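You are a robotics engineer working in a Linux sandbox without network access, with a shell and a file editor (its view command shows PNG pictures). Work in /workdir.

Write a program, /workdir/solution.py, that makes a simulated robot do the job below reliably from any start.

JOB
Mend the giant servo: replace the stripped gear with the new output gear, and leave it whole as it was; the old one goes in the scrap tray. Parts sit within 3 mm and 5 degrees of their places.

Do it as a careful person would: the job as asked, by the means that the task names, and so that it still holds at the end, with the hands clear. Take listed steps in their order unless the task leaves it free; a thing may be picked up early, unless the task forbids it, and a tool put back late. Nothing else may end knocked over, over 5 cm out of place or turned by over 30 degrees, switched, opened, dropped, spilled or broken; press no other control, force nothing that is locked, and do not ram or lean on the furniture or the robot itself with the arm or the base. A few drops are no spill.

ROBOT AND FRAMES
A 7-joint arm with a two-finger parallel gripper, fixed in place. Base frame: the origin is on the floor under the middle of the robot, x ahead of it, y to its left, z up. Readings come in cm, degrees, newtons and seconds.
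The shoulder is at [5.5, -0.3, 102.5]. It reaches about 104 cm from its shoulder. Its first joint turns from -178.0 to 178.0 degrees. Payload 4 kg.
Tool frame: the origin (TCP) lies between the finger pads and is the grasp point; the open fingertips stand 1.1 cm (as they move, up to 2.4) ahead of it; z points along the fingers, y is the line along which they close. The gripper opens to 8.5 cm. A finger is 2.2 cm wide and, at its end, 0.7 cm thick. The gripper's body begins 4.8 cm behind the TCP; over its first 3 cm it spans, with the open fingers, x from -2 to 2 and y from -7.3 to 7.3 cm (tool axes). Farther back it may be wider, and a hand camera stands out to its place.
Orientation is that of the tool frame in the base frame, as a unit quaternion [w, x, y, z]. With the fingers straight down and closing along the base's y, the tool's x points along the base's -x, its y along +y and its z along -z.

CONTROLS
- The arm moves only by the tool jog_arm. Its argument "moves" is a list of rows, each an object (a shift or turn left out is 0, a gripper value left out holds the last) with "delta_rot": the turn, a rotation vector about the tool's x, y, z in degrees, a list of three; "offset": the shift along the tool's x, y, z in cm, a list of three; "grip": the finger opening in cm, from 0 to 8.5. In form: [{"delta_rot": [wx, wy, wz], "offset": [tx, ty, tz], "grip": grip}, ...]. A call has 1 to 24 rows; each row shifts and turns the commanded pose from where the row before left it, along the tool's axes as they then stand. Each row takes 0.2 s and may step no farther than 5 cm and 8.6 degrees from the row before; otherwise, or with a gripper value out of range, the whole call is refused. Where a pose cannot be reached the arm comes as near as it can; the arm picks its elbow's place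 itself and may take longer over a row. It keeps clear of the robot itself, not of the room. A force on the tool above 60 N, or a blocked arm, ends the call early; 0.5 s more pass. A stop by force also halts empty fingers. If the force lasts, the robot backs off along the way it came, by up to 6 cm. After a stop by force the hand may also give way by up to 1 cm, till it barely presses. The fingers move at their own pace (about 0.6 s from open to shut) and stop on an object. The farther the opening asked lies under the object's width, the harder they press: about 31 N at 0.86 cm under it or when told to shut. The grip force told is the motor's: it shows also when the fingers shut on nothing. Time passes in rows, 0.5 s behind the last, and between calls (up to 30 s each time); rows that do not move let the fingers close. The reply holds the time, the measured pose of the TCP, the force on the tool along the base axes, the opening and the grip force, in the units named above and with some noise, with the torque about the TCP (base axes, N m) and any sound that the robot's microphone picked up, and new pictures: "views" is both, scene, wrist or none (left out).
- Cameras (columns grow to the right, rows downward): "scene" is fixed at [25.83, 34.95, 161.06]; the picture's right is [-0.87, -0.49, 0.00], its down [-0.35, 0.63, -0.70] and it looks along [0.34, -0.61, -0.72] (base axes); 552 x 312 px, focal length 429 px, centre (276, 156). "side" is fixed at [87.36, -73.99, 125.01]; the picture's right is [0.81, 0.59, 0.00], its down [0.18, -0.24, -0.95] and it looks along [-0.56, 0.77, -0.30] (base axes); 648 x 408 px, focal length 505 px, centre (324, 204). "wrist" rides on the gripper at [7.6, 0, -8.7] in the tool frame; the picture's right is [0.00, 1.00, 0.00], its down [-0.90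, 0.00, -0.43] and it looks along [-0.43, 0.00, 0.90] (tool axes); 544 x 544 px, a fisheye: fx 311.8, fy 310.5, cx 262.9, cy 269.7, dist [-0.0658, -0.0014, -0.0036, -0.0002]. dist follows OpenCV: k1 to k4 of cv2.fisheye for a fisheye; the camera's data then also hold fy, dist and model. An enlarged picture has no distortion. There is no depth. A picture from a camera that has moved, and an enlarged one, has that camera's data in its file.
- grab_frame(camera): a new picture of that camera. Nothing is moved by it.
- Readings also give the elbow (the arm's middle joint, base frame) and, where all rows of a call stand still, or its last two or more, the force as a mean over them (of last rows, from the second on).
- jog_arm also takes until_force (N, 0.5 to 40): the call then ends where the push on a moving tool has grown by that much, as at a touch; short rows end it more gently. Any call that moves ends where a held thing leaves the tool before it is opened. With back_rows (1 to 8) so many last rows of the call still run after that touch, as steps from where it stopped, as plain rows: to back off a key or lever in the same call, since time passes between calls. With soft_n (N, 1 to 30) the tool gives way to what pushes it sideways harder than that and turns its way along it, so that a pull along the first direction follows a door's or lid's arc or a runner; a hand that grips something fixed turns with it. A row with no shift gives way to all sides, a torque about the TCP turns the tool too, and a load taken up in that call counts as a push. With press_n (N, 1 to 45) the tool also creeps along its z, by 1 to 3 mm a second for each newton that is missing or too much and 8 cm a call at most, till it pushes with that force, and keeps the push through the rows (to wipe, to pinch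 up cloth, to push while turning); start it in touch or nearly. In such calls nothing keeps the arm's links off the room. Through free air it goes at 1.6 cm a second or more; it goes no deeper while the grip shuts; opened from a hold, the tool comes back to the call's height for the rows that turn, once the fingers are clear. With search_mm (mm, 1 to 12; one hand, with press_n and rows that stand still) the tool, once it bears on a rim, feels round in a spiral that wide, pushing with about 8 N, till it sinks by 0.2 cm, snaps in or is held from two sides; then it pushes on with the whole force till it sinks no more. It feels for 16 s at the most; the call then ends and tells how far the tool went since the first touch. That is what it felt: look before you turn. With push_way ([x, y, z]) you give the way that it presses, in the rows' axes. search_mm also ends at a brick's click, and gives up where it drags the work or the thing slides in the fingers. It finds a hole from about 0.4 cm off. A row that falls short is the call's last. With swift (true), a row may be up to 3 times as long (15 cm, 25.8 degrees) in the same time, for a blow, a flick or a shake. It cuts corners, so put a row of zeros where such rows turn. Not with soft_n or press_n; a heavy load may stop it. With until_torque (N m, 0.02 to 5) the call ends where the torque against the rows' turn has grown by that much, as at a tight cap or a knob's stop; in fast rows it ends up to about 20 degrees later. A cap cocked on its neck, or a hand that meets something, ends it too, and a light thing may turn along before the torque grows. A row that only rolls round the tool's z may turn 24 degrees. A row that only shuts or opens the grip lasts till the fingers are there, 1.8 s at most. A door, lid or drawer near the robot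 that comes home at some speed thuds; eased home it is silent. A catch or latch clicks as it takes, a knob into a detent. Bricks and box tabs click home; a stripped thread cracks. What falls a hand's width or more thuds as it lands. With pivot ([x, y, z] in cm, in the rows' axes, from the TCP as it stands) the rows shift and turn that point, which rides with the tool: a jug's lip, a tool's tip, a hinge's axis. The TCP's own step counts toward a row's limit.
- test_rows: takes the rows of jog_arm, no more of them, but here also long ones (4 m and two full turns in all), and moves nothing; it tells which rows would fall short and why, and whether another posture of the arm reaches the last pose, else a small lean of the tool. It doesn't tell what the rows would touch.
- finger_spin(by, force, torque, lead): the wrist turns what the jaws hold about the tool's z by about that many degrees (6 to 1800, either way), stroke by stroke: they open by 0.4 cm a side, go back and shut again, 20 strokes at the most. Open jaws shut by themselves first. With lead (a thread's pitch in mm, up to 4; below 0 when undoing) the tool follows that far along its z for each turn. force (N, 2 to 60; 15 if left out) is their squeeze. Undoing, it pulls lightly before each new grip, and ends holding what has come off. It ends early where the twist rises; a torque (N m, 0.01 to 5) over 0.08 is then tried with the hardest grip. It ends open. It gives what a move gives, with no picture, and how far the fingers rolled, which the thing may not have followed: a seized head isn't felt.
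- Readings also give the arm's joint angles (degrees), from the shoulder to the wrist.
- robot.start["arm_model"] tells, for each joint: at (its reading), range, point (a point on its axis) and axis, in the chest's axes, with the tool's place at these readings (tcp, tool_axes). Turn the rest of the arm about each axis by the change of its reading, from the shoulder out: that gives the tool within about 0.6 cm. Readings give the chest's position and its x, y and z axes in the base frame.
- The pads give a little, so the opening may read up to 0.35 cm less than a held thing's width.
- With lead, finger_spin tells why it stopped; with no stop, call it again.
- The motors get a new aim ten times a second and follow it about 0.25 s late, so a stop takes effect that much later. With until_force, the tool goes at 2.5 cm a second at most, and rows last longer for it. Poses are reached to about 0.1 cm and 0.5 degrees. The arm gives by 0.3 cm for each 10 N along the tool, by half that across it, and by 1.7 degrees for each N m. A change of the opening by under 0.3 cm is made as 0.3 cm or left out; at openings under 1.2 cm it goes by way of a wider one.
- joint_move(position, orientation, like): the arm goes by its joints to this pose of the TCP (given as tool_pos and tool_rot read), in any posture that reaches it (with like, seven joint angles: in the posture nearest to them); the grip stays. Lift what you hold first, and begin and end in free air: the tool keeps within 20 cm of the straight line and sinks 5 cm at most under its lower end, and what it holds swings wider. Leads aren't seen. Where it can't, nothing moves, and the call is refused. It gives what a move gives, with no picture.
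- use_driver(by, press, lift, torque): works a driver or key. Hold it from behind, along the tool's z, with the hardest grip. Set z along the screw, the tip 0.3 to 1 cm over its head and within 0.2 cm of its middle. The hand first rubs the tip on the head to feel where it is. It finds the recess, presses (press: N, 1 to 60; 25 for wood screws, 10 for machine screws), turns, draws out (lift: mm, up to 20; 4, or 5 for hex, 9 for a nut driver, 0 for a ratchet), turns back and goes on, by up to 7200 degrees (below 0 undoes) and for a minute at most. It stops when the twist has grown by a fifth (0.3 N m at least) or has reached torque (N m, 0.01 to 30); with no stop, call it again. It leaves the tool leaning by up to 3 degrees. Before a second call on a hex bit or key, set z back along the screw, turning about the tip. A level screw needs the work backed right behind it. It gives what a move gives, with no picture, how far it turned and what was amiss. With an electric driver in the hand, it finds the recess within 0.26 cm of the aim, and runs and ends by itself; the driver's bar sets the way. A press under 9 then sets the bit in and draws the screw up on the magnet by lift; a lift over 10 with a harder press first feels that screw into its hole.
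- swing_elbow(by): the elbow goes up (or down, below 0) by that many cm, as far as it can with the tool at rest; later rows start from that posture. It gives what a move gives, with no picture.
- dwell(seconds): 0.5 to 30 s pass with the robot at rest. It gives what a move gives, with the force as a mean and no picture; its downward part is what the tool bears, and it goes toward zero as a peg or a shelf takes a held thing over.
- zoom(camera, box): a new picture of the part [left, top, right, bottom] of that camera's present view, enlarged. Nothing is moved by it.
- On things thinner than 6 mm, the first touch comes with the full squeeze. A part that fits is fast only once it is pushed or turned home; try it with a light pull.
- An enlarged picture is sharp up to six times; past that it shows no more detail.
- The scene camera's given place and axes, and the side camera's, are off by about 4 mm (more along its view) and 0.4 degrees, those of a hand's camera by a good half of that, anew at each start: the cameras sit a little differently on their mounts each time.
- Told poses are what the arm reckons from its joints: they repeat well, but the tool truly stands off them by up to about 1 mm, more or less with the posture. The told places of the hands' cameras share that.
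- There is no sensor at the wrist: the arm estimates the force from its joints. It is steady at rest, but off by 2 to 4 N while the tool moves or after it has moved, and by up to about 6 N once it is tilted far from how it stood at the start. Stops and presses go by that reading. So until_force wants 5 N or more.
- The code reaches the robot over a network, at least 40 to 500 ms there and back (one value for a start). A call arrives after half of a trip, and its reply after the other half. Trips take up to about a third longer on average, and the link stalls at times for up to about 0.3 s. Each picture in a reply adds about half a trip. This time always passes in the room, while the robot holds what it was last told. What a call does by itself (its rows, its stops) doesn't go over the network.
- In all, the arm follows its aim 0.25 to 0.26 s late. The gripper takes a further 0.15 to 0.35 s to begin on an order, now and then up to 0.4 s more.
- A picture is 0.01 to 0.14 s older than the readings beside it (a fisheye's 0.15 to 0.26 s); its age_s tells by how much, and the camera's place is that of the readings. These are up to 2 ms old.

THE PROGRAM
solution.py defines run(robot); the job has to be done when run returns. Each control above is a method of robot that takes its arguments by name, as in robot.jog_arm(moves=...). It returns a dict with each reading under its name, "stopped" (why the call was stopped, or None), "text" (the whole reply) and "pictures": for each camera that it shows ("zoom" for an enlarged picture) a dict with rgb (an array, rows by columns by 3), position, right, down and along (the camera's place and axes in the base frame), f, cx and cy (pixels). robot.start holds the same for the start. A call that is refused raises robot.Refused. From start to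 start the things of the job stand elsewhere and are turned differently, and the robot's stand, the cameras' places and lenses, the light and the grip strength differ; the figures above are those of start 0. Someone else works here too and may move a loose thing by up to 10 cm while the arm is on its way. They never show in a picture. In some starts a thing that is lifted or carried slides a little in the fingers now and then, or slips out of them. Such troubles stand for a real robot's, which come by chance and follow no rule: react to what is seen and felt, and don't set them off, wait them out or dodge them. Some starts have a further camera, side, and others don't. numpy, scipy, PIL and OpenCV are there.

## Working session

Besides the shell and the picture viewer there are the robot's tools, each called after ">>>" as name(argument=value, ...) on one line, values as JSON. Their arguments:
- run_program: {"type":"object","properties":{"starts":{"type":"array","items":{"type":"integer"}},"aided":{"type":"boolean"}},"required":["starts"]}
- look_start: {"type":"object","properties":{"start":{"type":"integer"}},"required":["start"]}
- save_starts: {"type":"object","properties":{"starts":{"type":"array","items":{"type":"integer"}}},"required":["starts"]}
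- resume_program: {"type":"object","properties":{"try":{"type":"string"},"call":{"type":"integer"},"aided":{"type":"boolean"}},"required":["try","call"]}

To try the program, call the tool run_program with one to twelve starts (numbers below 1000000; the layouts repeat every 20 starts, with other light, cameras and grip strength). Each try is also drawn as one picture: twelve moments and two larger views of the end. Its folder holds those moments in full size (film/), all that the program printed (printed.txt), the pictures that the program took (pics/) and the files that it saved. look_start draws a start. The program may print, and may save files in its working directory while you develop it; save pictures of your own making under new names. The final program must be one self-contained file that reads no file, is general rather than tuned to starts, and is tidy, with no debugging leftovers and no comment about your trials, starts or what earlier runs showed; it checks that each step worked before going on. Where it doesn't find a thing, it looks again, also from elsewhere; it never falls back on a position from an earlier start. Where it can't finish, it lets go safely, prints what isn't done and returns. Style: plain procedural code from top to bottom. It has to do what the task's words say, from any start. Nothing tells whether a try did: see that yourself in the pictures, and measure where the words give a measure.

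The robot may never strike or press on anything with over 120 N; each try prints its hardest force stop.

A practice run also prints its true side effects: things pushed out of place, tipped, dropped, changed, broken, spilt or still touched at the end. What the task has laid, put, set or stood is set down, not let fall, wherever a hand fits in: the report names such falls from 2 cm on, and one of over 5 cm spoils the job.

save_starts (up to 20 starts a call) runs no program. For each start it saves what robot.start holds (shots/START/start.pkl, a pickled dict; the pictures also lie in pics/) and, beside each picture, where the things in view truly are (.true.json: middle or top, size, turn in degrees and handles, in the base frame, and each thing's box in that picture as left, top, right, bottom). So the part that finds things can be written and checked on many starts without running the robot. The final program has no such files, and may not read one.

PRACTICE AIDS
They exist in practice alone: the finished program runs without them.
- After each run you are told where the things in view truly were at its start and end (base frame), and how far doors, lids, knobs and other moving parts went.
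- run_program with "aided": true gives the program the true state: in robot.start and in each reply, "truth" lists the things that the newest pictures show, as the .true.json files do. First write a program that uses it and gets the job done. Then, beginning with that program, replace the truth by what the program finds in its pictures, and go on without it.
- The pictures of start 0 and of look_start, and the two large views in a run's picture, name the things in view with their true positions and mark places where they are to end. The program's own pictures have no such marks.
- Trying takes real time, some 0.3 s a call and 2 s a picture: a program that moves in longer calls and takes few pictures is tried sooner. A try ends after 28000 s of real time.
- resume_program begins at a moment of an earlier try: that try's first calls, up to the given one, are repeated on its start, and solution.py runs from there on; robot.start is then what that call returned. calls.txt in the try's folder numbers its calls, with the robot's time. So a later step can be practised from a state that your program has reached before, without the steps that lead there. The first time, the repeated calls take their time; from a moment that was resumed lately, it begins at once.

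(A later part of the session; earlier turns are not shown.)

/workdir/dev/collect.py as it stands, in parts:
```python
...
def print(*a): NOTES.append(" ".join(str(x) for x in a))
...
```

```bash
cd /workdir && sed -n 648,781p solution.py; echo ......; sed -n 1006,1536p solution.py
```

```text
# ---------------------------------------------------------------- moving the arm

DOWN = np.diag([1.0, -1.0, -1.0])
STILL = {"offset": [0, 0, 0]}
TRAVEL_HEIGHT, HOVER = 14.5, 4.5


def tool_pose(job):
    w, x, y, z = job["reading"]["tool_rot"]
    return pose(job["reading"]["tool_pos"], Rotation.from_quat([x, y, z, w]).as_matrix())


def bearing(job, point):
    return heading(point - job["shoulder"])


def posture(job, T):
    """What a pose asks of the arm, elbow up: its stretch, its upper arm's lean, its wrist's roll, bend and turn."""
    upper, fore, hand = job["links"]
    wrist = backed(T, hand)[:3, 3] - job["shoulder"]
    stretch, side = norm(wrist), unit(np.cross(UP, wrist))
    sag = np.arccos(np.clip((stretch ** 2 + fore ** 2 - upper ** 2) / (2 * stretch * fore), -1, 1))
    forearm = turn(side, np.degrees(sag)) @ unit(wrist) * fore
    lean, hinge = heading([(wrist - forearm)[2], (wrist - forearm) @ np.cross(side, UP)]), np.cross(forearm, T[:3, 2])
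    return (stretch, lean, between(hinge, side), between(forearm, T[:3, 2]),
            heading([-hinge @ T[:3, 1], hinge @ T[:3, 0]]))


def within_reach(job, T):
    stretch, lean, roll, bend, _ = posture(job, T)
    return 30 < stretch < sum(job["links"][:2]) - 1.2 and lean > 8 and roll < 100 and 20 < bend < 113


def aimed(job, point, R, distance=0.0):
    """The tool pointing at a point from a distance, turned as R but leaning as far as the arm's reach demands."""
    axis = unit(np.cross(point - job["shoulder"], UP))
    for lean in sorted(range(-30, 60, 2), key=abs):
        T = backed(pose(point, turn(axis, lean) @ R), distance)
        if within_reach(job, T):
            return T
    return backed(pose(point, R), distance)


def lose(job):
    """Note that the held thing has left the fingers, and where."""
    job["lost"].add(job["held"])
    job["at"][job["held"]] = tool_pose(job) @ job["in_hand"]
    job["held"] = None


def jog(job, rows, **options):
    """Run rows, note what they did to the held thing, and tell whether they ran to their end."""
    for first in range(0, len(rows), 24):
        reply = job["reading"] = job["robot"].jog_arm(moves=rows[first:first + 24], **options)
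        job["clicked"] |= any(line.startswith("heard") and ("snap" in line or "click" in line)
                              for line in reply["text"].splitlines())
        if job["held"] and "left the tool" in (reply["stopped"] or ""):
            job["reading"] = job["robot"].dwell(seconds=1.0)
        if job["held"] and job["reading"]["finger_gap"] < 0.5 * job["width"]:
            lose(job)
            return False
        if reply["stopped"]:
            return False
    return True


def path(job, T, step):
    """Poses along the straight way to T, turning the way round that keeps the last joint in its range."""
    P = tool_pose(job)
    joint = job["reading"]["joint angles"][6]
    swing = wrap(heading(T[:3, 1]) - heading(P[:3, 1]))
    needed = (wrap(bearing(job, T[:3, 3]) - bearing(job, P[:3, 3]))
              + posture(job, T)[-1] - joint - wrap(posture(job, P)[-1] - joint))
    swing += 360 * round((needed - swing) / 360)
    tilt = np.r_[0, 0, 0, rotvec((turn("z", swing) @ P[:3, :3]).T @ T[:3, :3])]
    shift = T[:3, 3] - P[:3, 3]
    n = int(max(1, np.ceil(norm(shift) / step), np.ceil((abs(swing) + norm(tilt)) / 7)))
    return [pose(P[:3, 3] + k * shift, turn("z", k * swing) @ P[:3, :3]) @ twist(k * tilt)
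            for k in np.linspace(0, 1, n + 1)]


def follow(job, poses, **options):
    """Go from the first pose, where the tool is, through the others, and come to rest."""
    rows = []
    for A, B in zip(poses, poses[1:]):
        n = int(np.max(apart(A, B) / np.array([4.5, 8]))) + 1
        spin = np.r_[0, 0, 0, rotvec(A[:3, :3].T @ B[:3, :3]) / n]
        rows += [{"offset": ((B - A)[:3, 3] @ (A @ twist(i * spin))[:3, :3] / n).tolist(),
                  "delta_rot": spin[3:].tolist()} for i in range(n)]
    return jog(job, rows + [STILL] * 2, **options)


def move(job, T, step=4.0, **options):
    return follow(job, path(job, T, step), **options)


def touch(job, T):
    """Go slowly toward a pose and tell whether something was met on the way."""
    return not move(job, T, 0.22, until_force=6)


def set_fingers(job, opening):
    opening = float(min(opening, 8.5))
    if abs(job["reading"]["finger_gap"] - opening) > 0.15:
        jog(job, [{"grip": opening}, STILL])


def untwist(job, T):
    """If the upper arm leans back or the elbow stands out sideways, go to a pose in free air in a better posture."""
    _, lean, swivel = job["reading"]["joint angles"][:3]
    if lean < 0 or abs(swivel) > 50:
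        x, y, z, w = Rotation.from_matrix(T[:3, :3]).as_quat()
        like = [bearing(job, T[:3, 3]), 30, 0, 50, 0, 100, posture(job, T)[-1]]
        try:
            job["reading"] = job["robot"].joint_move(position=T[:3, 3].tolist(), orientation=[w, x, y, z], like=like)
        except job["robot"].Refused:
            job["reading"] = job["robot"].swing_elbow(by=20)


def travel(job, T, opening=None):
    """Go to a pose over the things on the bench, with the fingers set on the way, and tell whether it was reached."""
    P = tool_pose(job)
    if norm((T - P)[:2, 3]) > 1.5 or apart(P, T)[1] > 12:
        way = path(job, T, 2.5 if job["held"] else 4.0)
        levels = carrying_levels(job, way) if job["held"] else [max(X[2, 3], job["bench"] + TRAVEL_HEIGHT) for X in way]
        if not follow(job, [P] + [aimed(job, np.r_[X[:2, 3], z], X[:3, :3]) for X, z in zip(way, levels)]):
            return False
    if opening is not None:
        set_fingers(job, opening)
    if np.any(apart(tool_pose(job), T) > np.array([0.3, 2])) and not move(job, T, 0.5, until_force=12):
        return False
    return np.all(apart(tool_pose(job), T) < np.array([1.5, 5]))


......
# ---------------------------------------------------------------- planning grips, places and ways

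MAP_STEP = 0.25
LOW_THINGS, SMALL_THINGS, BULKY_THINGS = 3.5, 5.0, 13.0


def loose_things(job, omit):
    return sorted(set(job["at"]) - job["mounted"] - job["lost"] - {omit, job["held"]})


def on_servo(job, name, X):
    return underside(name, X) > job["bench"] + 4


def surroundings(job, omit):
    """All that is known to stand on the bench, but for one thing."""
    return joined([(servo_shape(job, omit), job["servo"])]
                  + [(THINGS[name]["shape"], job["at"][name]) for name in loose_things(job, omit)])


def footprint(job, solids):
    return shadow(solids, job["servo"][:3, 3] + 1e4 * UP, job["grid"])


def clutter_map(job):
    return cv2.medianBlur((job["clutter"] | job["overhangs"].any(0)).astype(np.uint8), 3)


def bulky(clutter):
    return cv2.morphologyEx(clutter, cv2.MORPH_OPEN, np.ones((int(7 / MAP_STEP),) * 2))


def obstacles(job, omit):
    """The surroundings, with a map of how high the other, unknown things on the bench are taken to be."""
    known = cv2.dilate(footprint(job, surroundings(job, None)["solids"]), np.ones((9, 9)))
    unknown = clutter_map(job) * (known == 0)
    scene = surroundings(job, omit)
    scene["marks"] = np.vstack([scene["edges"][:, :3], corners_of(scene["solids"])])
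    scene["skyline"] = np.maximum(SMALL_THINGS * unknown, BULKY_THINGS * bulky(unknown)).astype(np.float32)
    return scene


def room_for(solids, T, scene):
    """How far solids that ride on the tool stay from the known things."""
    return min(clearance(apply(T, corners_of(solids)), scene["solids"]),
               clearance(apply(inv(T), scene["marks"]), solids))


def heights(job, solids, T, scene):
    """How high the corners of solids on the tool are over the bench, and how high the unknown things under them."""
    points = apply(T, corners_of(solids)) - job["grid"][0, 0]
    return points[:, 2], sample(scene["skyline"], points[None, :, :2] / MAP_STEP)[0]


def carrying_levels(job, way):
    """Heights of the tool along a way that keep the held thing low but clear of everything."""
    scene, levels = obstacles(job, job["held"]), []
    solids = hand_solids(job["width"]) + CAMERA_AND_WRIST + solids_of(job["held"], job["in_hand"])
    for X in way:
        own, others = heights(job, solids, X, scene)
        X = raised(X, max((np.maximum(others, LOW_THINGS) - own).max(), min(way[0][2, 3], way[-1][2, 3]) - X[2, 3]))
        while room_for(solids, X, scene) < 1.2:
            X = raised(X, 0.5)
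        levels.append(X[2, 3])
    levels[0], levels[-1] = max(levels[0], way[0][2, 3]), max(levels[-1], way[-1][2, 3])
    spacing = np.arange(len(way))
    levels = (levels - 2.0 * np.maximum(abs(spacing - spacing[:, None]) - 1, 0)).max(1)
    return np.minimum(np.maximum.accumulate(levels), np.maximum.accumulate(levels[::-1])[::-1])


def cheapest(options, cost):
    """Of (price, option) pairs, the least sum of price and further cost, and its option (None if all cost infinity)."""
    least, choice = np.inf, None
    for price, option in sorted(options, key=lambda pair: pair[0]):
        if price >= least:
            break
        total = price + cost(option)
        if total < least:
            least, choice = total, option
    return least, choice


def hand_cost(job, T, opening, scene):
    """How awkward it is to bring the hand to a pose along its fingers; infinite where it cannot be done."""
    wrist = abs(posture(job, T)[-1])
    if wrist > 160 or not all(within_reach(job, X) for X in (T, backed(T, HOVER), raised(T, 3))):
        return np.inf
    hand = hand_solids(opening) + CAMERA_AND_WRIST
    own, others = heights(job, hand, T, scene)
    if own.min() < 0.1 or heights(job, CAMERA_AND_WRIST, T, scene)[0].min() < 2.5:
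        return np.inf
    room = min(room_for(hand, X, scene) for X in (T, backed(T, 2)))
    if room < 0.1:
        return np.inf
    overlap = 0.15 * np.maximum(np.minimum(others, SMALL_THINGS) - own, 0) + 0.02 * np.maximum(others - own, 0)
    return 3 * ramp(-room, -1, -0.1) + (wrist / 120) ** 2 + overlap.sum()


def upright_grips(name, X):
    """Priced ways to take a thing that stands about upright: the tool's pose in its frame, and its width there."""
    thing, is_round, options = THINGS[name], "gear" in name, []
    if lies_over(X):
        return options
    stances = [(0, 0)] + [(lean, -0.5 * np.sign(lean) * is_round) for lean in (-22, -11, 11, 22)]
    stances += [(0, -0.45), (0, 0.45)] * is_round
    yaws = range(0, 360, 15 if is_round else 180)
    for (rank, (x, z)), yaw, (lean, shift) in product(enumerate(thing["tips"]), yaws, stances):
        tips = pose([x + shift, 0, z + 1.1 * np.sin(np.radians(abs(lean)))], turn("y", lean) @ DOWN)
        G = pose(R=turn("z", yaw)) @ backed(tips, fingertips(thing["width"]))
        options.append((3.5 * rank + abs(lean) / 5 + 2 * abs(shift), (G, thing["width"])))
    return options


def side_grips(name, X):
    """Priced ways to take a thing that lies any way up. Best are those that let the hand stand it upright."""
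    options, own, floor = [], THINGS[name]["shape"]["edges"][:, :3], underside(name, X)
    top = UP if name == "old gear" else X[:3, 2]
    for (point, direction, width), sign in product(THINGS[name]["sides"], (1, -1)):
        across = sign * X[:3, :3] @ direction
        if abs(across[2]) > 0.6:
            continue
        fingers = hand_solids(width + 0.3)
        price = 8 * abs(across[2]) + 12 * abs(direction[2]) + norm(point[:2])
        for lean, depth, shift in product(range(-60, 61, 6), (0.9, 0.6, 0.35, 0.1, -0.3), (0, -0.35, 0.35, -0.7, 0.7)):
            along = turn(across, lean) @ unit(across * across[2] - UP)
            tips = pose(apply(X, point), np.c_[np.cross(across, along), across, along]) @ pose([shift, 0, depth])
            G = inv(X) @ backed(tips, fingertips(width))
            if ((depth > 0 or direction[2]) and apply(X @ G, corners_of(fingers))[:, 2].min() > floor + 0.12
                    and clearance(apply(inv(G), own), fingers) > 0.05):
                options.append((price + between(-along, top) / 8 + abs(shift) + 4 * (0.9 - depth) ** 2, (G, width)))
    return options


def loose_grips(name, X):
    """Priced ways to pinch a thing in a tight spot from above, anyhow; it will turn as the fingers shut."""
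    own, options = apply(X, THINGS[name]["shape"]["edges"][:, :3]), []
    for yaw, shift, rise in product(range(0, 360, 10), (0, -0.4, 0.4), (0.15, 0.7)):
        tips = pose([*centre_of(name, X)[:2], underside(name, X) + rise], turn("z", yaw) @ DOWN) @ pose([shift, 0, 0])
        x, y, _ = apply(inv(tips), own).T
        low, high = y[abs(x) < 1.3].min(), y[abs(x) < 1.3].max()
        if high - low < 7.5:
            G = inv(X) @ tips @ pose([0, (low + high) / 2, -fingertips(1)])
            options.append((high - low + 2 * abs(shift) + 3 * rise, (G, high - low)))
    return options


def plan_seat(job, name, H, opening, scene):
    """The seat on the servo of a part held as H, spun as suits the hand if it is a gear; or None."""
    seats = around(job["seats"][name], rz=range(0, 360, 10) if "gear" in name else [0])
    return cheapest([(0, seat) for seat in seats],
                    lambda seat: hand_cost(job, job["servo"] @ seat @ inv(H), opening, scene))[1]


def plan_grip(job, name):
    """The best grip on a thing as it lies, unlike any that failed: the tool's pose in its frame, width, opening."""
    X, scene, tool = job["at"][name], obstacles(job, name), tool_pose(job)
    marks = corners_of(solids_of(name, raised(X, 0.1)))

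    def cost(grip):
        G, width, opening = grip
        T = X @ G
        awkward = hand_cost(job, T, opening, scene)
        if awkward == np.inf:
            return awkward
        for bad, bad_opening in job["failed"]:
            shift, angle = apart(T, bad)
            awkward += 3 * (shift < 1.5 and angle < 25) + 5 * (shift < 0.3 and angle < 6 and opening == bad_opening)
        awkward += 4 * np.mean(~in_sight(marks, camera_at(job, backed(T, HOVER))[:3, 3], scene["solids"]))
        if "gear" not in name and not lies_over(X) and plan_seat(job, name, inv(G), width + 1.2, scene) is None:
            awkward += 6
        return awkward + apart(T, tool)[1] / 200 + between(-T[:3, 2], UP) / 60

    # After a few failures another kind of grip gets its turn.
    kinds = [upright_grips, side_grips, loose_grips]
    first = 0 if on_servo(job, name, X) else len(job["failed"]) // 4 % len(kinds)
    for kind in kinds[first:] + kinds[:first]:
        grip = cheapest([(price + extra, (G, width, min(width + play, 8.5))) for price, (G, width) in kind(name, X)
                         for play, extra in ((2.0, 0), (0.9, 3))], cost)[1]
        if grip:
            return grip
    return None


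def plan_release(job, spots):
    """The tool's pose that rests the held thing on one of the priced spots, upright or else on its side; and the spot.

    A part that could not go on the servo as it is held is also turned toward the way it has to sit."""
    name, H, tool = job["held"], job["in_hand"], tool_pose(job)
    thing, opening, scene = THINGS[name], job["width"] + 1.2, obstacles(job, name)
    fingers, seat = corners_of(hand_solids(job["width"])), job["servo"] @ job["seats"][name]
    needs_turning = "gear" not in name and plan_seat(job, name, H, opening, scene) is None
    upright, options = H[:3, :3].T if abs(H[1, 2]) < 0.4 else DOWN, []
    for lean, yaw in product(range(-180, 180, 5), range(0, 360, 15)):
        T = pose(R=turn("z", heading(seat[:3, 0]) + yaw) @ upright @ turn("y", lean))
        if T[2, 2] < -0.48:
            X = T @ H
            low, tilt = underside(name, X), tilt_of(X)
            fall = max(0.0, low - apply(T, fingers)[:, 2].min() + 0.15)
            T[:3, 3] = -np.r_[centre_of(name, X)[:2], low - fall]
            askew = tilt if tilt < thing["topples"] else 100 + abs(tilt - thing["on_side"])
            price = (min(askew, 25 if name == "old gear" else np.inf) / 4 + between(-T[:3, 2], UP) / 30 + 2 * fall
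                     + apart(T, tool)[1] / 90 + needs_turning * between(X[:3, 0], seat[:3, 0]) / 30)
            options += [(price + extra, (pose(spot) @ T, spot)) for extra, spot in spots]
    return cheapest(options, lambda option: 2 * hand_cost(job, option[0], opening, scene))[1]


def room_in(clutter):
    """How far each cell of the map is from the nearest clutter."""
    return cv2.distanceTransform(np.pad(1 - clutter, 1), cv2.DIST_L2, 5)[1:-1, 1:-1] * MAP_STEP


def free_spots(job):
    """Priced bare spots for the held thing: best roomy, near the servo, in easy reach and far from bulky things."""
    name, grid = job["held"], job["grid"]
    clutter = clutter_map(job)
    room = room_in(clutter)
    for other in loose_things(job, name):
        distance = norm((grid - centre_of(other, job["at"][other]))[..., :2], axis=2)
        room = np.minimum(room, distance - max(THINGS[other]["radius"], 3.5))
    reach = norm((grid - job["shoulder"])[..., :2], axis=2)
    price = (norm((grid - job["servo"][:3, 3])[..., :2], axis=2) / 6 + 2 * np.maximum(5.5 - room, 0)
             + np.maximum(11 - room_in(bulky(clutter)), 0) + np.maximum(abs(reach - 52) - 10, 0))
    price[room < max(THINGS[name]["radius"] + 0.3, 3)] = np.inf
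    spots = []
    while len(spots) < 8 and np.isfinite(price.min()):
        spots.append((price.min(), grid.reshape(-1, 3)[price.argmin()]))
        price[norm(grid - spots[-1][1], axis=2) < 4] = np.inf
    return spots


# ---------------------------------------------------------------- taking and putting

def open_and_withdraw(job, opening):
    """Let go, and draw the hand back along its fingers."""
    if job["held"]:
        job["at"][job["held"]] = tool_pose(job) @ job["in_hand"]
        if tilt_of(job["at"][job["held"]]) > THINGS[job["held"]]["topples"]:
            job["lost"].add(job["held"])
    job["held"] = None
    set_fingers(job, opening)
    move(job, backed(tool_pose(job), HOVER), 1.5)


def approach(job, name):
    """Bring the open hand over a thing and see it again from there. Returns the grip for it, or None."""
    for _ in range(4):
        if name in job["lost"]:
            find(job, name)
        X, grip = job["at"][name], plan_grip(job, name)
        if grip is None:
            job["lost"].add(name)
            return None
        G, _, opening = grip
        Y = examine(job, name) if travel(job, backed(X @ G, HOVER), opening) else None
        if Y is None:
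            job["failed"].append((X @ G, opening))
        elif np.all(apart(X, Y) < np.array([0.8, 10])):
            return grip
    return None


def pick_up(job, name):
    """One attempt to take a thing up, off the shaft or the bench; tells whether it is in the hand."""
    grip = approach(job, name)
    if grip is None:
        return False
    X, (G, width, opening) = job["at"][name], grip
    if move(job, backed(X @ G, 3), 2.0) and move(job, X @ G, 0.5, until_force=8):
        set_fingers(job, 0)
    tool, gap = tool_pose(job), job["reading"]["finger_gap"]
    if (0.25 if lies_over(X) else width - 0.3) < gap < width + 0.3:
        job.update(held=name, width=min(width, gap + 0.3), in_hand=inv(tool) @ X)
        job["mounted"].discard(name)
        off_shaft = raised(tool, max(job["bench"] + SHAFT_TOP + 0.8 - underside(name, X), 1.5))
        if move(job, off_shaft if on_servo(job, name, X) else backed(tool, 2.5), 0.5, until_force=30):
            job["failed"] = []
            return True
        job["lost"].add(name)
    if job["held"] or name not in job["lost"]:
        job["failed"].append((X @ G, opening))
    if lies_over(X):
        job["lost"].add(name)
    open_and_withdraw(job, opening)
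    return False


def put_down(job, spots):
    """Stand the held thing on one of the priced spots by feel, and tell whether it stands there."""
    for height in (3.0, 1.5):
        plan = plan_release(job, spots)
        if plan is None:
            return False
        T, spot = plan
        spots = [(0, spot)]
        if not travel(job, raised(T, height)):
            break
        if height > 2:
            margin = 0.6 if check_grip(job) else 1.3
    else:
        touch(job, raised(T, -1))
        if job["held"] and tool_pose(job)[2, 3] < T[2, 3] + margin:
            open_and_withdraw(job, job["width"] + 1.2)
            return True
    if job["held"]:
        job["clutter"] |= norm((job["grid"] - spot)[..., :2], axis=2) < 2
        move(job, raised(tool_pose(job), 3), 1.5)
    return False


def set_aside(job):
    """Stand the held thing on a free spot of the bench, and tell whether it got there."""
    for _ in range(5):
        if put_down(job, free_spots(job)):
            return True
        if job["held"]:
            travel(job, overview(job, job["servo"][:3, 3], 0, 20))
        if not job["held"]:
            return False
        survey(job)
    raise RuntimeError(f"there is no room for the {job['held']}")


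def line_up(job, seat, rise):
    """Bring the held part right over its seat by sight. Returns the tool's pose for the seat, or None."""
    for _ in range(2):
        if not check_grip(job):
            return None
        T = check_servo(job) @ seat @ inv(job["in_hand"])
        off = apart(tool_pose(job), raised(T, rise))
        for _ in range(3):
            if not move(job, raised(T, rise), 1.0):
                return None
            if norm((T - tool_pose(job))[:2, 3]) < 0.04:
                break
        if off[0] < 0.15 and off[1] < 1.5:
            break
    return T


def put_on(job):
    """Lower the held part over the shaft and let go of it there; tells whether it went on."""
    name, opening = job["held"], job["width"] + 1.2
    seat = plan_seat(job, name, job["in_hand"], opening, obstacles(job, name))
    if seat is None:
        return False
    clear = SHAFT_TOP + 0.5 - seat[2, 3]
    if not travel(job, raised(job["servo"] @ seat @ inv(job["in_hand"]), clear + 1.2)):
        return False
    for nudge in ((0, 0), (0, 0), (0.09, 0), (-0.09, 0), (0, 0.09), (0, -0.09)):
        T = line_up(job, pose([*nudge, 0]) @ seat, clear - THINGS[name]["mouth"])
        if T is None:
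            break
        touch(job, raised(T, -0.4))
        if not job["held"]:
            break
        if tool_pose(job)[2, 3] - T[2, 3] < 0.55:
            open_and_withdraw(job, opening)
            job["mounted"].add(name)
            return True
        if not move(job, raised(T, clear - THINGS[name]["mouth"]), 0.5):
            break
    if job["held"]:
        move(job, raised(tool_pose(job), clear), 1.0)
    return False


def misfit_of(job, name):
    """How far a part stands beside and above its seat, and how far it is turned; None if it is not seen there."""
    seat = check_servo(job) @ job["seats"][name]
    X = examine(job, name)
    if X is None:
        return None
    top = [0, 0, 2 * middle_of(THINGS[name]["shape"])[2]]
    shift = apply(X, top) - apply(seat, top)
    period = THINGS[name]["period"]
    yaw = 0.0 if "gear" in name else (heading(X[:3, 0]) - heading(seat[:3, 0]) + period / 2) % period - period / 2
    return np.array([norm(shift[:2]), shift[2], abs(yaw), tilt_of(X)])


def press_home(job, name):
    """Press a part that rests on its seat with the fingertips, harder and harder, and tell whether it clicked."""
    gap = 1.3 if name == "cover" else 0.0
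    top = job["servo"] @ job["seats"][name] @ pose([0, 0, 2 * middle_of(THINGS[name]["shape"])[2] + fingertips(gap)])
    T = min((top @ pose(R=turn("z", spin) @ DOWN) for spin in (0, 180)), key=lambda T: apart(T, tool_pose(job))[1])
    job["clicked"] = False
    if travel(job, raised(T, 1.5), gap) and touch(job, raised(T, -0.6)) and tool_pose(job)[2, 3] < T[2, 3] + 0.5:
        for force in range(14, 40, 4):
            if not job["clicked"]:
                jog(job, [STILL] * 6, press_n=force)
    move(job, raised(T, 1), 0.5)
    move(job, raised(T, 3), 1.0)
    set_fingers(job, THINGS[name]["width"] + 2)
    return job["clicked"]


# ---------------------------------------------------------------- the job

ATTEMPTS = 18
USUAL_BENCH_HEIGHT = 86.0  # serves only until the servo has been seen and touched


def take_stock(job):
    """Find and measure the servo, note how its arm stands, and find the new gear and the tray."""
    locate_servo(job)
    calibrate(job)
    for name in job["mounted"]:
        job["at"][name] = job["servo"] @ job["seats"][name]
    set_fingers(job, 8.5)
    arm = examine(job, "arm")
    if arm is not None:
        job["seats"]["arm"][:3, :3] = levelled(inv(job["servo"]) @ arm)[:3, :3]
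    find(job, "tray")
    find(job, "new gear")


def take_off(job, name):
    for _ in range(ATTEMPTS):
        if pick_up(job, name) and set_aside(job):
            return
        if name in job["lost"]:
            find(job, name)
            X = job["at"][name]
            if underside(name, X) < job["bench"] + 0.3 and norm(centre_of(name, X) - job["at"]["new gear"][:3, 3]) > 8:
                return
    raise RuntimeError(f"the {name} did not come off")


def check_tray(job):
    """See where the tray stands, and tell whether that is where it was."""
    before = job["at"]["tray"]
    if examine(job, "tray") is None:
        find(job, "tray")
    return apart(before, job["at"]["tray"])[0] < 1


def lies_in_tray(job, name):
    """Look whether a thing lies in the tray."""
    check_tray(job)
    if name in job["lost"] or examine(job, name) is None:
        find(job, name)
    return in_tray(job, centre_of(name, job["at"][name]))


def scrap(job, name):
    """Stand a thing in the tray, and see that it is there."""
    for _ in range(ATTEMPTS):
        if job["held"] or pick_up(job, name):
            above = aimed(job, apply(job["at"]["tray"], [0, 0, 8]), levelled(tool_pose(job))[:3, :3] @ DOWN)
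            if travel(job, above) and check_tray(job) and job["held"]:
                put_down(job, [(0, apply(job["at"]["tray"], TRAY_FLOOR * UP))])
        if not job["held"] and lies_in_tray(job, name):
            return
    raise RuntimeError(f"the {name} did not get into the tray")


def keep_in_tray(job, name):
    travel(job, overview(job, job["at"]["tray"][:3, 3], 0, 14))
    if not lies_in_tray(job, name):
        scrap(job, name)


def fit(job, name):
    """Put a part on the servo, see that it sits right, and press it home if it is of the kind that clicks."""
    for _ in range(ATTEMPTS):
        if not pick_up(job, name):
            continue
        if lies_over(job["at"][name]) or not (check_grip(job) and put_on(job)):
            if job["held"]:
                set_aside(job)
            miss(job, name)
            continue
        misfit = misfit_of(job, name)
        if misfit is None or np.any(misfit > [0.25, 0.5, 3, 7]):
            continue
        if "gear" not in name:
            if not press_home(job, name):
                continue
            misfit = misfit_of(job, name)
        if misfit is not None and np.all(misfit < [0.2, 0.25, 3.5, 7]):
            return
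    raise RuntimeError(f"the {name} did not go home")


def clear_away(job):
    """Put down what the hand still holds and lift the hand clear."""
    if job["held"]:
        try:
            set_aside(job)
        except (RuntimeError, job["robot"].Refused):
            touch(job, pose([*tool_pose(job)[:2, 3], job["bench"]], tool_pose(job)[:3, :3]))
            open_and_withdraw(job, job["width"] + 1.2)
    tool = tool_pose(job)
    move(job, aimed(job, np.r_[tool[:2, 3], max(tool[2, 3], job["bench"] + 22)], tool[:3, :3]))


def new_job(robot):
    """All that the program knows, as it stands at the start."""
    start, arm = robot.start, robot.start["arm_model"]
    joints = np.array([arm["point"][1], arm["point"][3], arm["point"][5], arm["tcp"]])
    gear_seat = pose([SHAFT, 0, 6.3])
    job = dict(
        robot=robot, reading=start, lens=start["pictures"]["wrist"], camera_fix=pose(), wood=None,
        shoulder=np.array(start["chest position"]) + [*arm["point"][0][:2], joints[0, 2]],
        links=norm(np.diff(joints, axis=0), axis=1), bench=USUAL_BENCH_HEIGHT,
        seats={"old gear": gear_seat, "new gear": gear_seat, "cover": pose([0, 0, 5]),
               "arm": pose([SHAFT, 0, 8.1], turn("z", 90))},
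        mounted={"old gear", "cover", "arm"}, at={}, lost=set(), failed=[], held=None, clicked=False)
    job["mount"] = inv(tool_pose(job)) @ told_camera(job["lens"])
    return job


def run(robot):
    job = new_job(robot)
    steps = [("find the parts", take_stock),
             ("take the arm off", take_off, "arm"),
             ("take the cover off", take_off, "cover"),
             ("put the stripped gear in the scrap tray", scrap, "old gear"),
             ("fit the new gear", fit, "new gear"),
             ("put the cover back", fit, "cover"),
             ("put the arm back", fit, "arm"),
             ("see that the stripped gear is still in the tray", keep_in_tray, "old gear")]
    for done, (_, step, *part) in enumerate(steps):
        try:
            job["failed"] = []
            step(job, *part)
        except (RuntimeError, ValueError, robot.Refused) as trouble:
            print(f"Stopped, because {trouble}. Not done: {', '.join(step[0] for step in steps[done:])}.")
            break
    else:
        print("The servo is mended and closed, and the stripped gear is in the scrap tray.")
    clear_away(job)
```

```bash
cd /workdir && python3 -c "
from PIL import Image, ImageDraw
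import os
W=Image.new('RGB',(1920,1280))
for r,(s,k0) in enumerate([(213,176),(214,177),(218,186),(219,178)]):
    d=f'runs/023_start{s}/pics/'
    fs=sorted(f for f in os.listdir(d) if f.endswith('.png'))
    i=fs.index(f'{k0:03d}_wrist.png')
    for c,f in enumerate([fs[i-3],fs[i-2],fs[i-1],fs[i],fs[i+3],fs[i+6]]):
        im=Image.open(d+f).convert('RGB').resize((320,320))
        ImageDraw.Draw(im).text((5,5),f'{s} {f}',fill=(255,255,0))
        W.paste(im,(c*320,r*320))
W.save('/tmp/m4.png')"
```

```text
(no output)
```

View /tmp/m4.png

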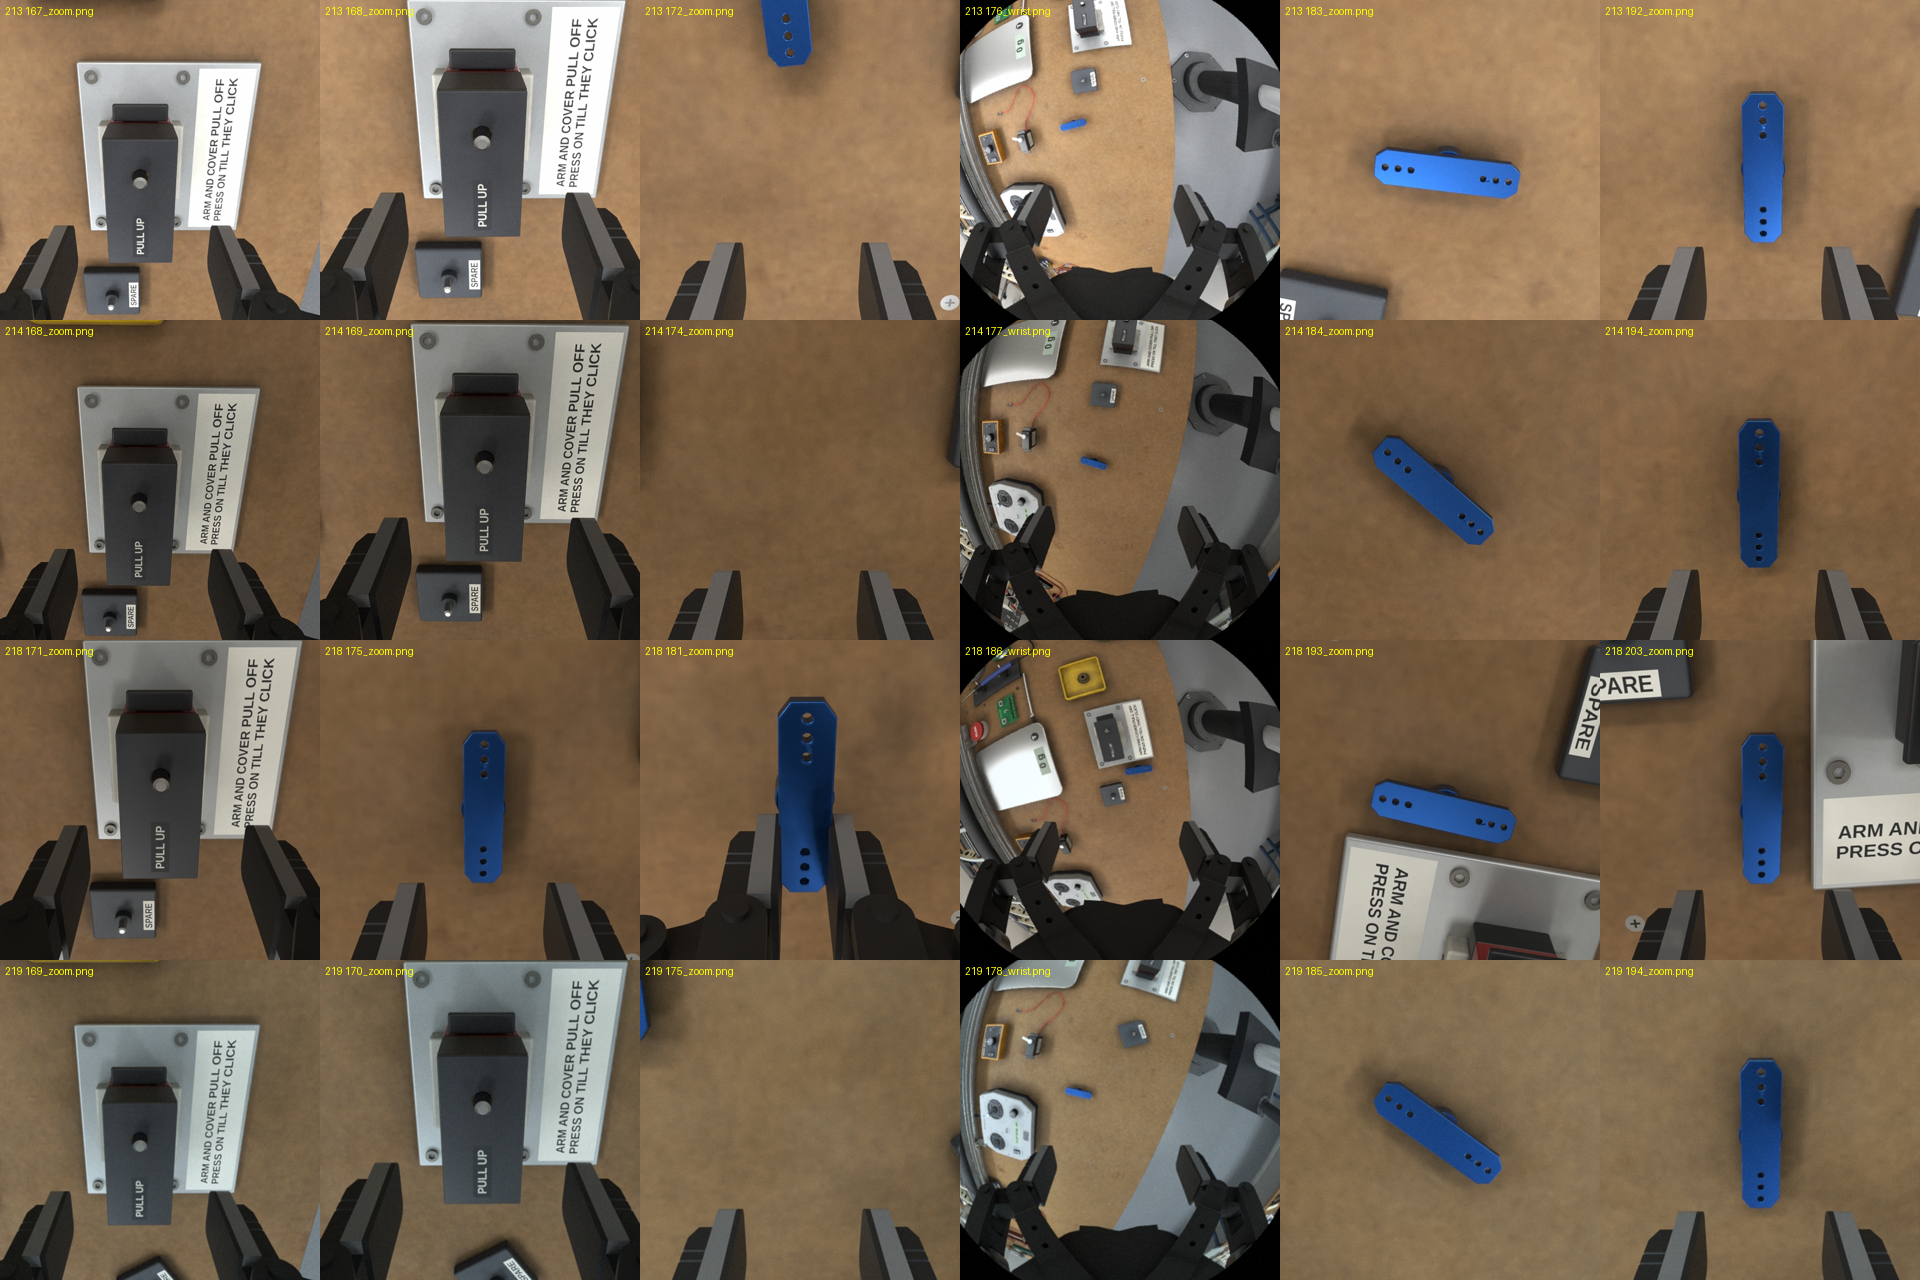

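```bash
cd /workdir && sed -n 155,298p solution.py; ls dev src; cat dev/build.sh
```

```text
# ---------------------------------------------------------------- the things of the job
# The servo's frame lies on the bench under the middle of the cover, x toward the output shaft.
# A loose part's frame lies in the middle of its underside, x along its length.
# A shape has edges to be found in pictures, the play by which the true edges may lie off them, and solids.

SHAFT, SHAFT_TOP, COVER_TOP, BAR_TOP, TRAY_FLOOR = 1.6, 8.95, 8.05, 9.4, 0.4

BASE = dict(
    edges=np.vstack([oblong((-6.165, 6.165), (-7.57, 3.965), 0.53, 0.45), oblong((-5.8, 5.8), (-7.31, -3.7), 0.6, 0.4),
                     *[ring(x, y, 0.425, 0.8, 14) for x in (-5.3, 5.3) for y in (-2.7, 3.1)],
                     oblong((-2.58, 2.58), (-2.69, 2.69), 2.12, 0.35), oblong((-4.31, 4.31), (-1.5, 1.5), 4.47, 0.35),
                     oblong((-3.38, 3.38), (-1.7, 1.7), 4.9, 0.35), ring(SHAFT, 0, 0.22, SHAFT_TOP, 12)]),
    solids=[box((-6.2, 6.2), (-7.6, 4), (-3, 0.55)), box((-3.4, 3.4), (-1.7, 1.7), (0.5, 4.9)),
            box((-2.58, 2.58), (-2.69, 2.69), (0.5, 2.12)), box((-4.31, 4.31), (-1.5, 1.5), (4, 4.47)),
            box((-3.1, 1.1), (-1.2, 1.2), (4.9, 6.3)), box((-2.4, 0.3), (-0.5, 0.5), (4.9, 7.4)),
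            cylinder(SHAFT, 0, 0.3, (4.9, SHAFT_TOP))], play=0.015)

COVER = dict(
    edges=np.vstack([*[oblong((-3.39, 3.39), (-1.695, 1.695), z, step) for z, step in ((3.05, 0.2), (0, 0.3))],
                     *[line((x, y, 0), (x, y, 3.05), 0.3) for x in (-3.39, 3.39) for y in (-1.695, 1.695)]]),
    solids=[box((-3.39, 3.39), (-1.695, 1.695), (0, 3.05))], play=0.045)
LETTER_STEMS = (-2.757, -2.41, -2.19, -2.035, -1.715, -1.25, -1.033, -0.873)
COVER_IN_DETAIL = dict(COVER, edges=np.vstack(
    [COVER["edges"], ring(SHAFT, 0, 0.395, 3.05, 30), oblong((-3.2, 3.2), (-1.5, 1.5), 0, 0.3),
     *[line((x + side, -0.08, 3.05), (x + side, 0.17, 3.05), 0.08) for x in LETTER_STEMS for side in (-0.043, 0.043)]]))

BAR = [(2.8, 0.4), (2.4, 0.7), (-2.4, 0.7), (-2.8, 0.4), (-2.8, -0.4), (-2.4, -0.7), (2.4, -0.7), (2.8, -0.4)]
ARM = dict(
    edges=np.vstack([outline(BAR, 1.3, 0.14), outline(BAR, 0.85, 0.3),
                     ring(0, 0, 0.77, 0.05, 36), ring(0, 0, 0.38, 0.05, 24),
                     *[line((x, -0.35, 1.3), (x, 0.35, 1.3), 0.07) for x in (-2.8, 2.8)],
                     *[ring(x, 0, 0.128, z, 10) for x in (-2.4, -1.9, -1.4, 1.4, 1.9, 2.4) for z in (0.85, 1.3)]]),
    solids=[box((-2.4, 2.4), (-0.7, 0.7), (0.85, 1.3)), box((-2.8, 2.8), (-0.4, 0.4), (0.85, 1.3)),
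            cylinder(0, 0, 0.78, (0, 0.85))], play=0.02)

HUB = np.vstack([ring(0, 0, 0.66, 1.4, 48), ring(0, 0, 0.328, 1.4, 36),
                 ring(0, 0, 0.7, 0.5, 16), ring(0, 0, 0.328, 0, 36)])
GEAR = dict(edges=np.vstack([HUB, ring(0, 0, 1.27, 0.5, 48), ring(0, 0, 1.27, 0, 48)]),
            solids=[cylinder(0, 0, 1.27, (0, 0.5)), cylinder(0, 0, 0.68, (0.5, 1.4))], play=0.02)
TEETH = [turn("z", 10 * k + a)[:2, 0] * r for k in range(36)
         for r, a in ((1.206, -3.45), (1.325, -1.4), (1.325, 1.4), (1.206, 3.45))]
GEAR_IN_DETAIL = dict(GEAR, edges=np.vstack([HUB, outline(TEETH, 0.5, 1), outline(TEETH, 0, 1)]))

TRAY = dict(
    edges=np.vstack([oblong((-r, r), (-r, r), 1.95, 0.4) for r in (3.65, 3.95)]),
    solids=[box((-3.95, 3.95), (-3.95, 3.95), (0, TRAY_FLOOR)),
            *[box(*sides, (0, 1.95)) for wall in ((-3.95, -3.65), (3.65, 3.95))
              for sides in ((wall, (-3.95, 3.95)), ((-3.95, 3.95), wall))]])

# Points on the blue bar, the dark cover, the pale plate and the wood round it.
SERVO_MARKS = [patch((SHAFT - 0.3, SHAFT + 0.3), (-2.3, 2.3), BAR_TOP, (2, 7, 1)),
               patch((-2.9, 0), (-1.2, 1.2), COVER_TOP, (4, 2, 1)),
               oblong((-5.6, 5.6), (-7.0, 3.4), 0.6, 1.4)[:, :3],
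               oblong((-7.0, 7.0), (-8.4, 4.8), 0.0, 1.6)[:, :3]]


def joined(pieces):
    """One shape out of (shape, pose) pairs."""
    return dict(edges=np.vstack([np.c_[apply(X, shape["edges"][:, :3]), shape["edges"][:, 3:] @ X[:3, :3].T]
                                 for shape, X in pieces]),
                solids=[solid for shape, X in pieces for solid in placed(shape["solids"], X)], play=0.015)


def fingertips(gap):
    """How far the fingertips stand ahead of the TCP."""
    return np.sqrt(5.7 ** 2 - (gap / 2 - 0.5) ** 2) - 3.278


def hand_solids(gap):
    """Pads, fingers, links and body of the gripper in the tool's frame."""
    tip, g = fingertips(gap), gap / 2
    solids = [box((-3, 3), (-4, 4), (-16, -7))]
    for side in (-1, 1):
        for x, y, z in [(1.12, (g, g + 0.75), (tip - 3.8, tip)), (0.8, (g + 0.7, g + 1.5), (tip - 3.8, tip - 0.2)),
                        (1.4, (g + 0.2, g + 2.8), (-4.8, tip - 3.9)), (1.4, (g + 2, 5.2 + g / 2), (-4.8, -3.2)),
                        (2, (min(g, 2), 7.3), (-9, -4.8))]:
            solids.append(box((-x, x), sorted((side * y[0], side * y[1])), z))
    return solids


CAMERA_AND_WRIST = [box((3, 10.5), (-2, 2), (-14, -7.8))] + [cylinder(0, 0, 4.7, (z - 7, z)) for z in (-10, -23)]


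def corners_of(solids):
    return np.vstack([corners for _, corners in solids])


def middle_of(shape):
    corners = corners_of(shape["solids"])
    return (corners.min(0) + corners.max(0)) / 2


def turns(yaws, pitches=(0,), rolls=(0,)):
    return [turn("z", yaw) @ turn("y", pitch) @ turn("x", roll) for yaw, pitch, roll in product(yaws, pitches, rolls)]


# shape, detail: the rough and the detailed shape
# turns: the ways it may lie; alike: poses that look the same in the rough; period: the turn that does so in detail
# topples: the tilt from which it no longer falls back upright; on_side: its tilt when it lies on its side
# tips, width: where the fingertips take it when it stands (x, z; the best first) and how wide it is there
# sides: the grips on it when it lies any way up (point, closing line, width)
# mouth: the height in it that first meets the servo when it is put on
# tint, fill: its colour and the least share of its outline that shows it
# sure: the share of its edges that leaves no doubt that it is seen
ANY_GEAR = dict(
    shape=GEAR, detail=GEAR_IN_DETAIL, radius=1.4, period=10, topples=55, on_side=119,
    tips=[(0, 0.73)], width=1.35, mouth=0,
    sides=[(0.25 * UP, turn("z", spin)[0], 2.55) for spin in range(0, 180, 10)] + [(0.7 * UP, UP, 1.4)],
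    turns=turns([0], (0, 180)) + turns(range(0, 360, 15), range(15, 180, 15)),
    alike=[flip @ pose(R=turn("z", spin))
           for flip in (pose(), pose([0, 0, 0.5], turn("x", 180))) for spin in (0, 2.5, 5, 7.5)])
THINGS = {
    "new gear": dict(ANY_GEAR, tint="brass", fill=0.6, sure=0.72),
    "old gear": dict(ANY_GEAR, tint="dull", fill=0.45, sure=0.6),
    "arm": dict(
        shape=ARM, detail=ARM, radius=2.9, period=180, topples=38, on_side=103,
        tips=[(-1.6, 0.38), (-1.6, 0.85), (-2.4, 0.6)], width=1.4, mouth=0, tint="blue", fill=0.6, sure=0.68,
        sides=[((0, 0, 1.1), (1, 0, 0), 5.6), ((0, 0, 0.3), (1, 0, 0), 1.6), ((0, 0, 0.4), (0, 1, 0), 1.6),
               (0.65 * UP, UP, 1.3)] + [((x, 0, 1.1), (0, 1, 0), 1.4) for x in (-2.1, 2.1)],
        turns=turns(range(0, 180, 10), range(-72, 73, 12), (0, 50, 100, 180, -100, -50)),
        alike=[pose(), pose([0, 0, 2.15], turn("x", 180))]),
    "cover": dict(
        shape=COVER, detail=COVER_IN_DETAIL, radius=3.9, period=360, topples=38, on_side=90,
        tips=[(0, 1.0), (0, 2.0), (-2.2, 1.5)], width=3.4, mouth=2.1, tint="dark", fill=0.75, sure=0.76,
        sides=[(1.5 * UP, (1, 0, 0), 6.8)]
        + [((x, 0, 1.5), across, width) for x in (0, -2, 2) for across, width in (((0, 1, 0), 3.4), (UP, 3.05))],
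        turns=turns(range(0, 180, 10), range(-75, 91, 15), np.arange(-67.5, 91, 22.5)),
        alike=[pose([0, 0, 1.525], turn("z", yaw) @ turn("x", roll)) @ pose([0, 0, -1.525])
               for yaw in (0, 180) for roll in (0, 90, 180, 270)]),
    "tray": dict(
        shape=TRAY, radius=5.5, period=90, tint="brass", sure=0.55, turns=turns(range(0, 90, 5)))}


def solids_of(name, X):
    return placed(THINGS[name]["shape"]["solids"], X)


def underside(name, X):
    return corners_of(solids_of(name, X))[:, 2].min()


def centre_of(name, X):
    return apply(X, middle_of(THINGS[name]["shape"]))

dev:
base.py
build.sh
cal.pkl
cases.pkl
collect.py
core.py
dims.py
dims2.py
dims3.py
dims4.py
drop.py
e1.py
e2.py
e3.py
e4.py
e5.py
e6.py
ed.py
geo0.py
lg.py
logs.py
mk.py
rec.sh
resume.py
s.png
s2.png
sc.py
scenes0.png
scenes1.png
sheet.py
sum.py
sum2.py
t.py
t1.py
t10.py
t2.py
t3.py
t4.py
t5.py
t6.py
t7.py
t8.py
t9.py
t_joint.py
v.py
wrap.py

src:
00_head.py
10_geometry.py
20_shapes.py
30_fit.py
40_search.py
50_motion.py
60_looking.py
70_planning.py
80_handling.py
90_job.py
#!/bin/bash
cd /workdir
python3 - "$@" <<'P'
import glob,sys
s="\n\n".join(open(f).read() for f in sorted(glob.glob('src/*.py')))
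for extra in sys.argv[1:]: s+=open(f'dev/{extra}.py').read()
open('solution.py','w').write(s); compile(s,'solution.py','exec'); print(len(s.splitlines()),'lines')
P
```

```bash
cd /workdir && cat runs/023_start221/pics/118_zoom.json; echo; cat runs/023_start221/pics/125_zoom.json; echo; cat runs/023_start221/pics/130_zoom.json; echo; python3 -c "
from PIL import Image, ImageDraw
W=Image.new('RGB',(1800,1100))
im=Image.open('runs/023_start221/film/08_263s.png').convert('RGB'); print(im.size)
w,h=im.size
W.paste(im.crop((int(w*.42),int(h*.5),int(w*.76),int(h*.97))).resize((750,586),Image.LANCZOS),(0,0))
for i,k in enumerate('118_zoom 126_zoom 130_zoom 136_zoom'.split()):
    im=Image.open('runs/023_start221/pics/'+k+'.png').convert('RGB').resize((500,500))
    ImageDraw.Draw(im).text((5,5),k,fill=(255,255,0))
    W.paste(im,(780+i%2*505,i//2*505))
W.save('/tmp/m221b.png')"
```

```text
{"position": [63.37, -12.06, 102.34], "right": [-0.1466, -0.9891, -0.0083], "down": [-0.8935, 0.1289, 0.4301], "along": [-0.4245, 0.0704, -0.9027], "f": 1183.3, "cx": 263.3, "cy": 256.2, "age_s": 0.215}
{"position": [63.36, -12.07, 102.26], "right": [-0.1476, -0.9891, -0.0027], "down": [-0.8901, 0.1317, 0.4364], "along": [-0.4312, 0.0668, -0.8998], "f": 349.7, "cx": 75.7, "cy": 345.1, "age_s": 0.223}
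{"position": [56.58, -2.6, 102.4], "right": [0.9913, -0.131, -0.0084], "down": [-0.1149, -0.8977, 0.4253], "along": [-0.0631, -0.4207, -0.905], "f": 1183.3, "cx": 265.2, "cy": 256.2, "age_s": 0.224}
(640, 400)
```

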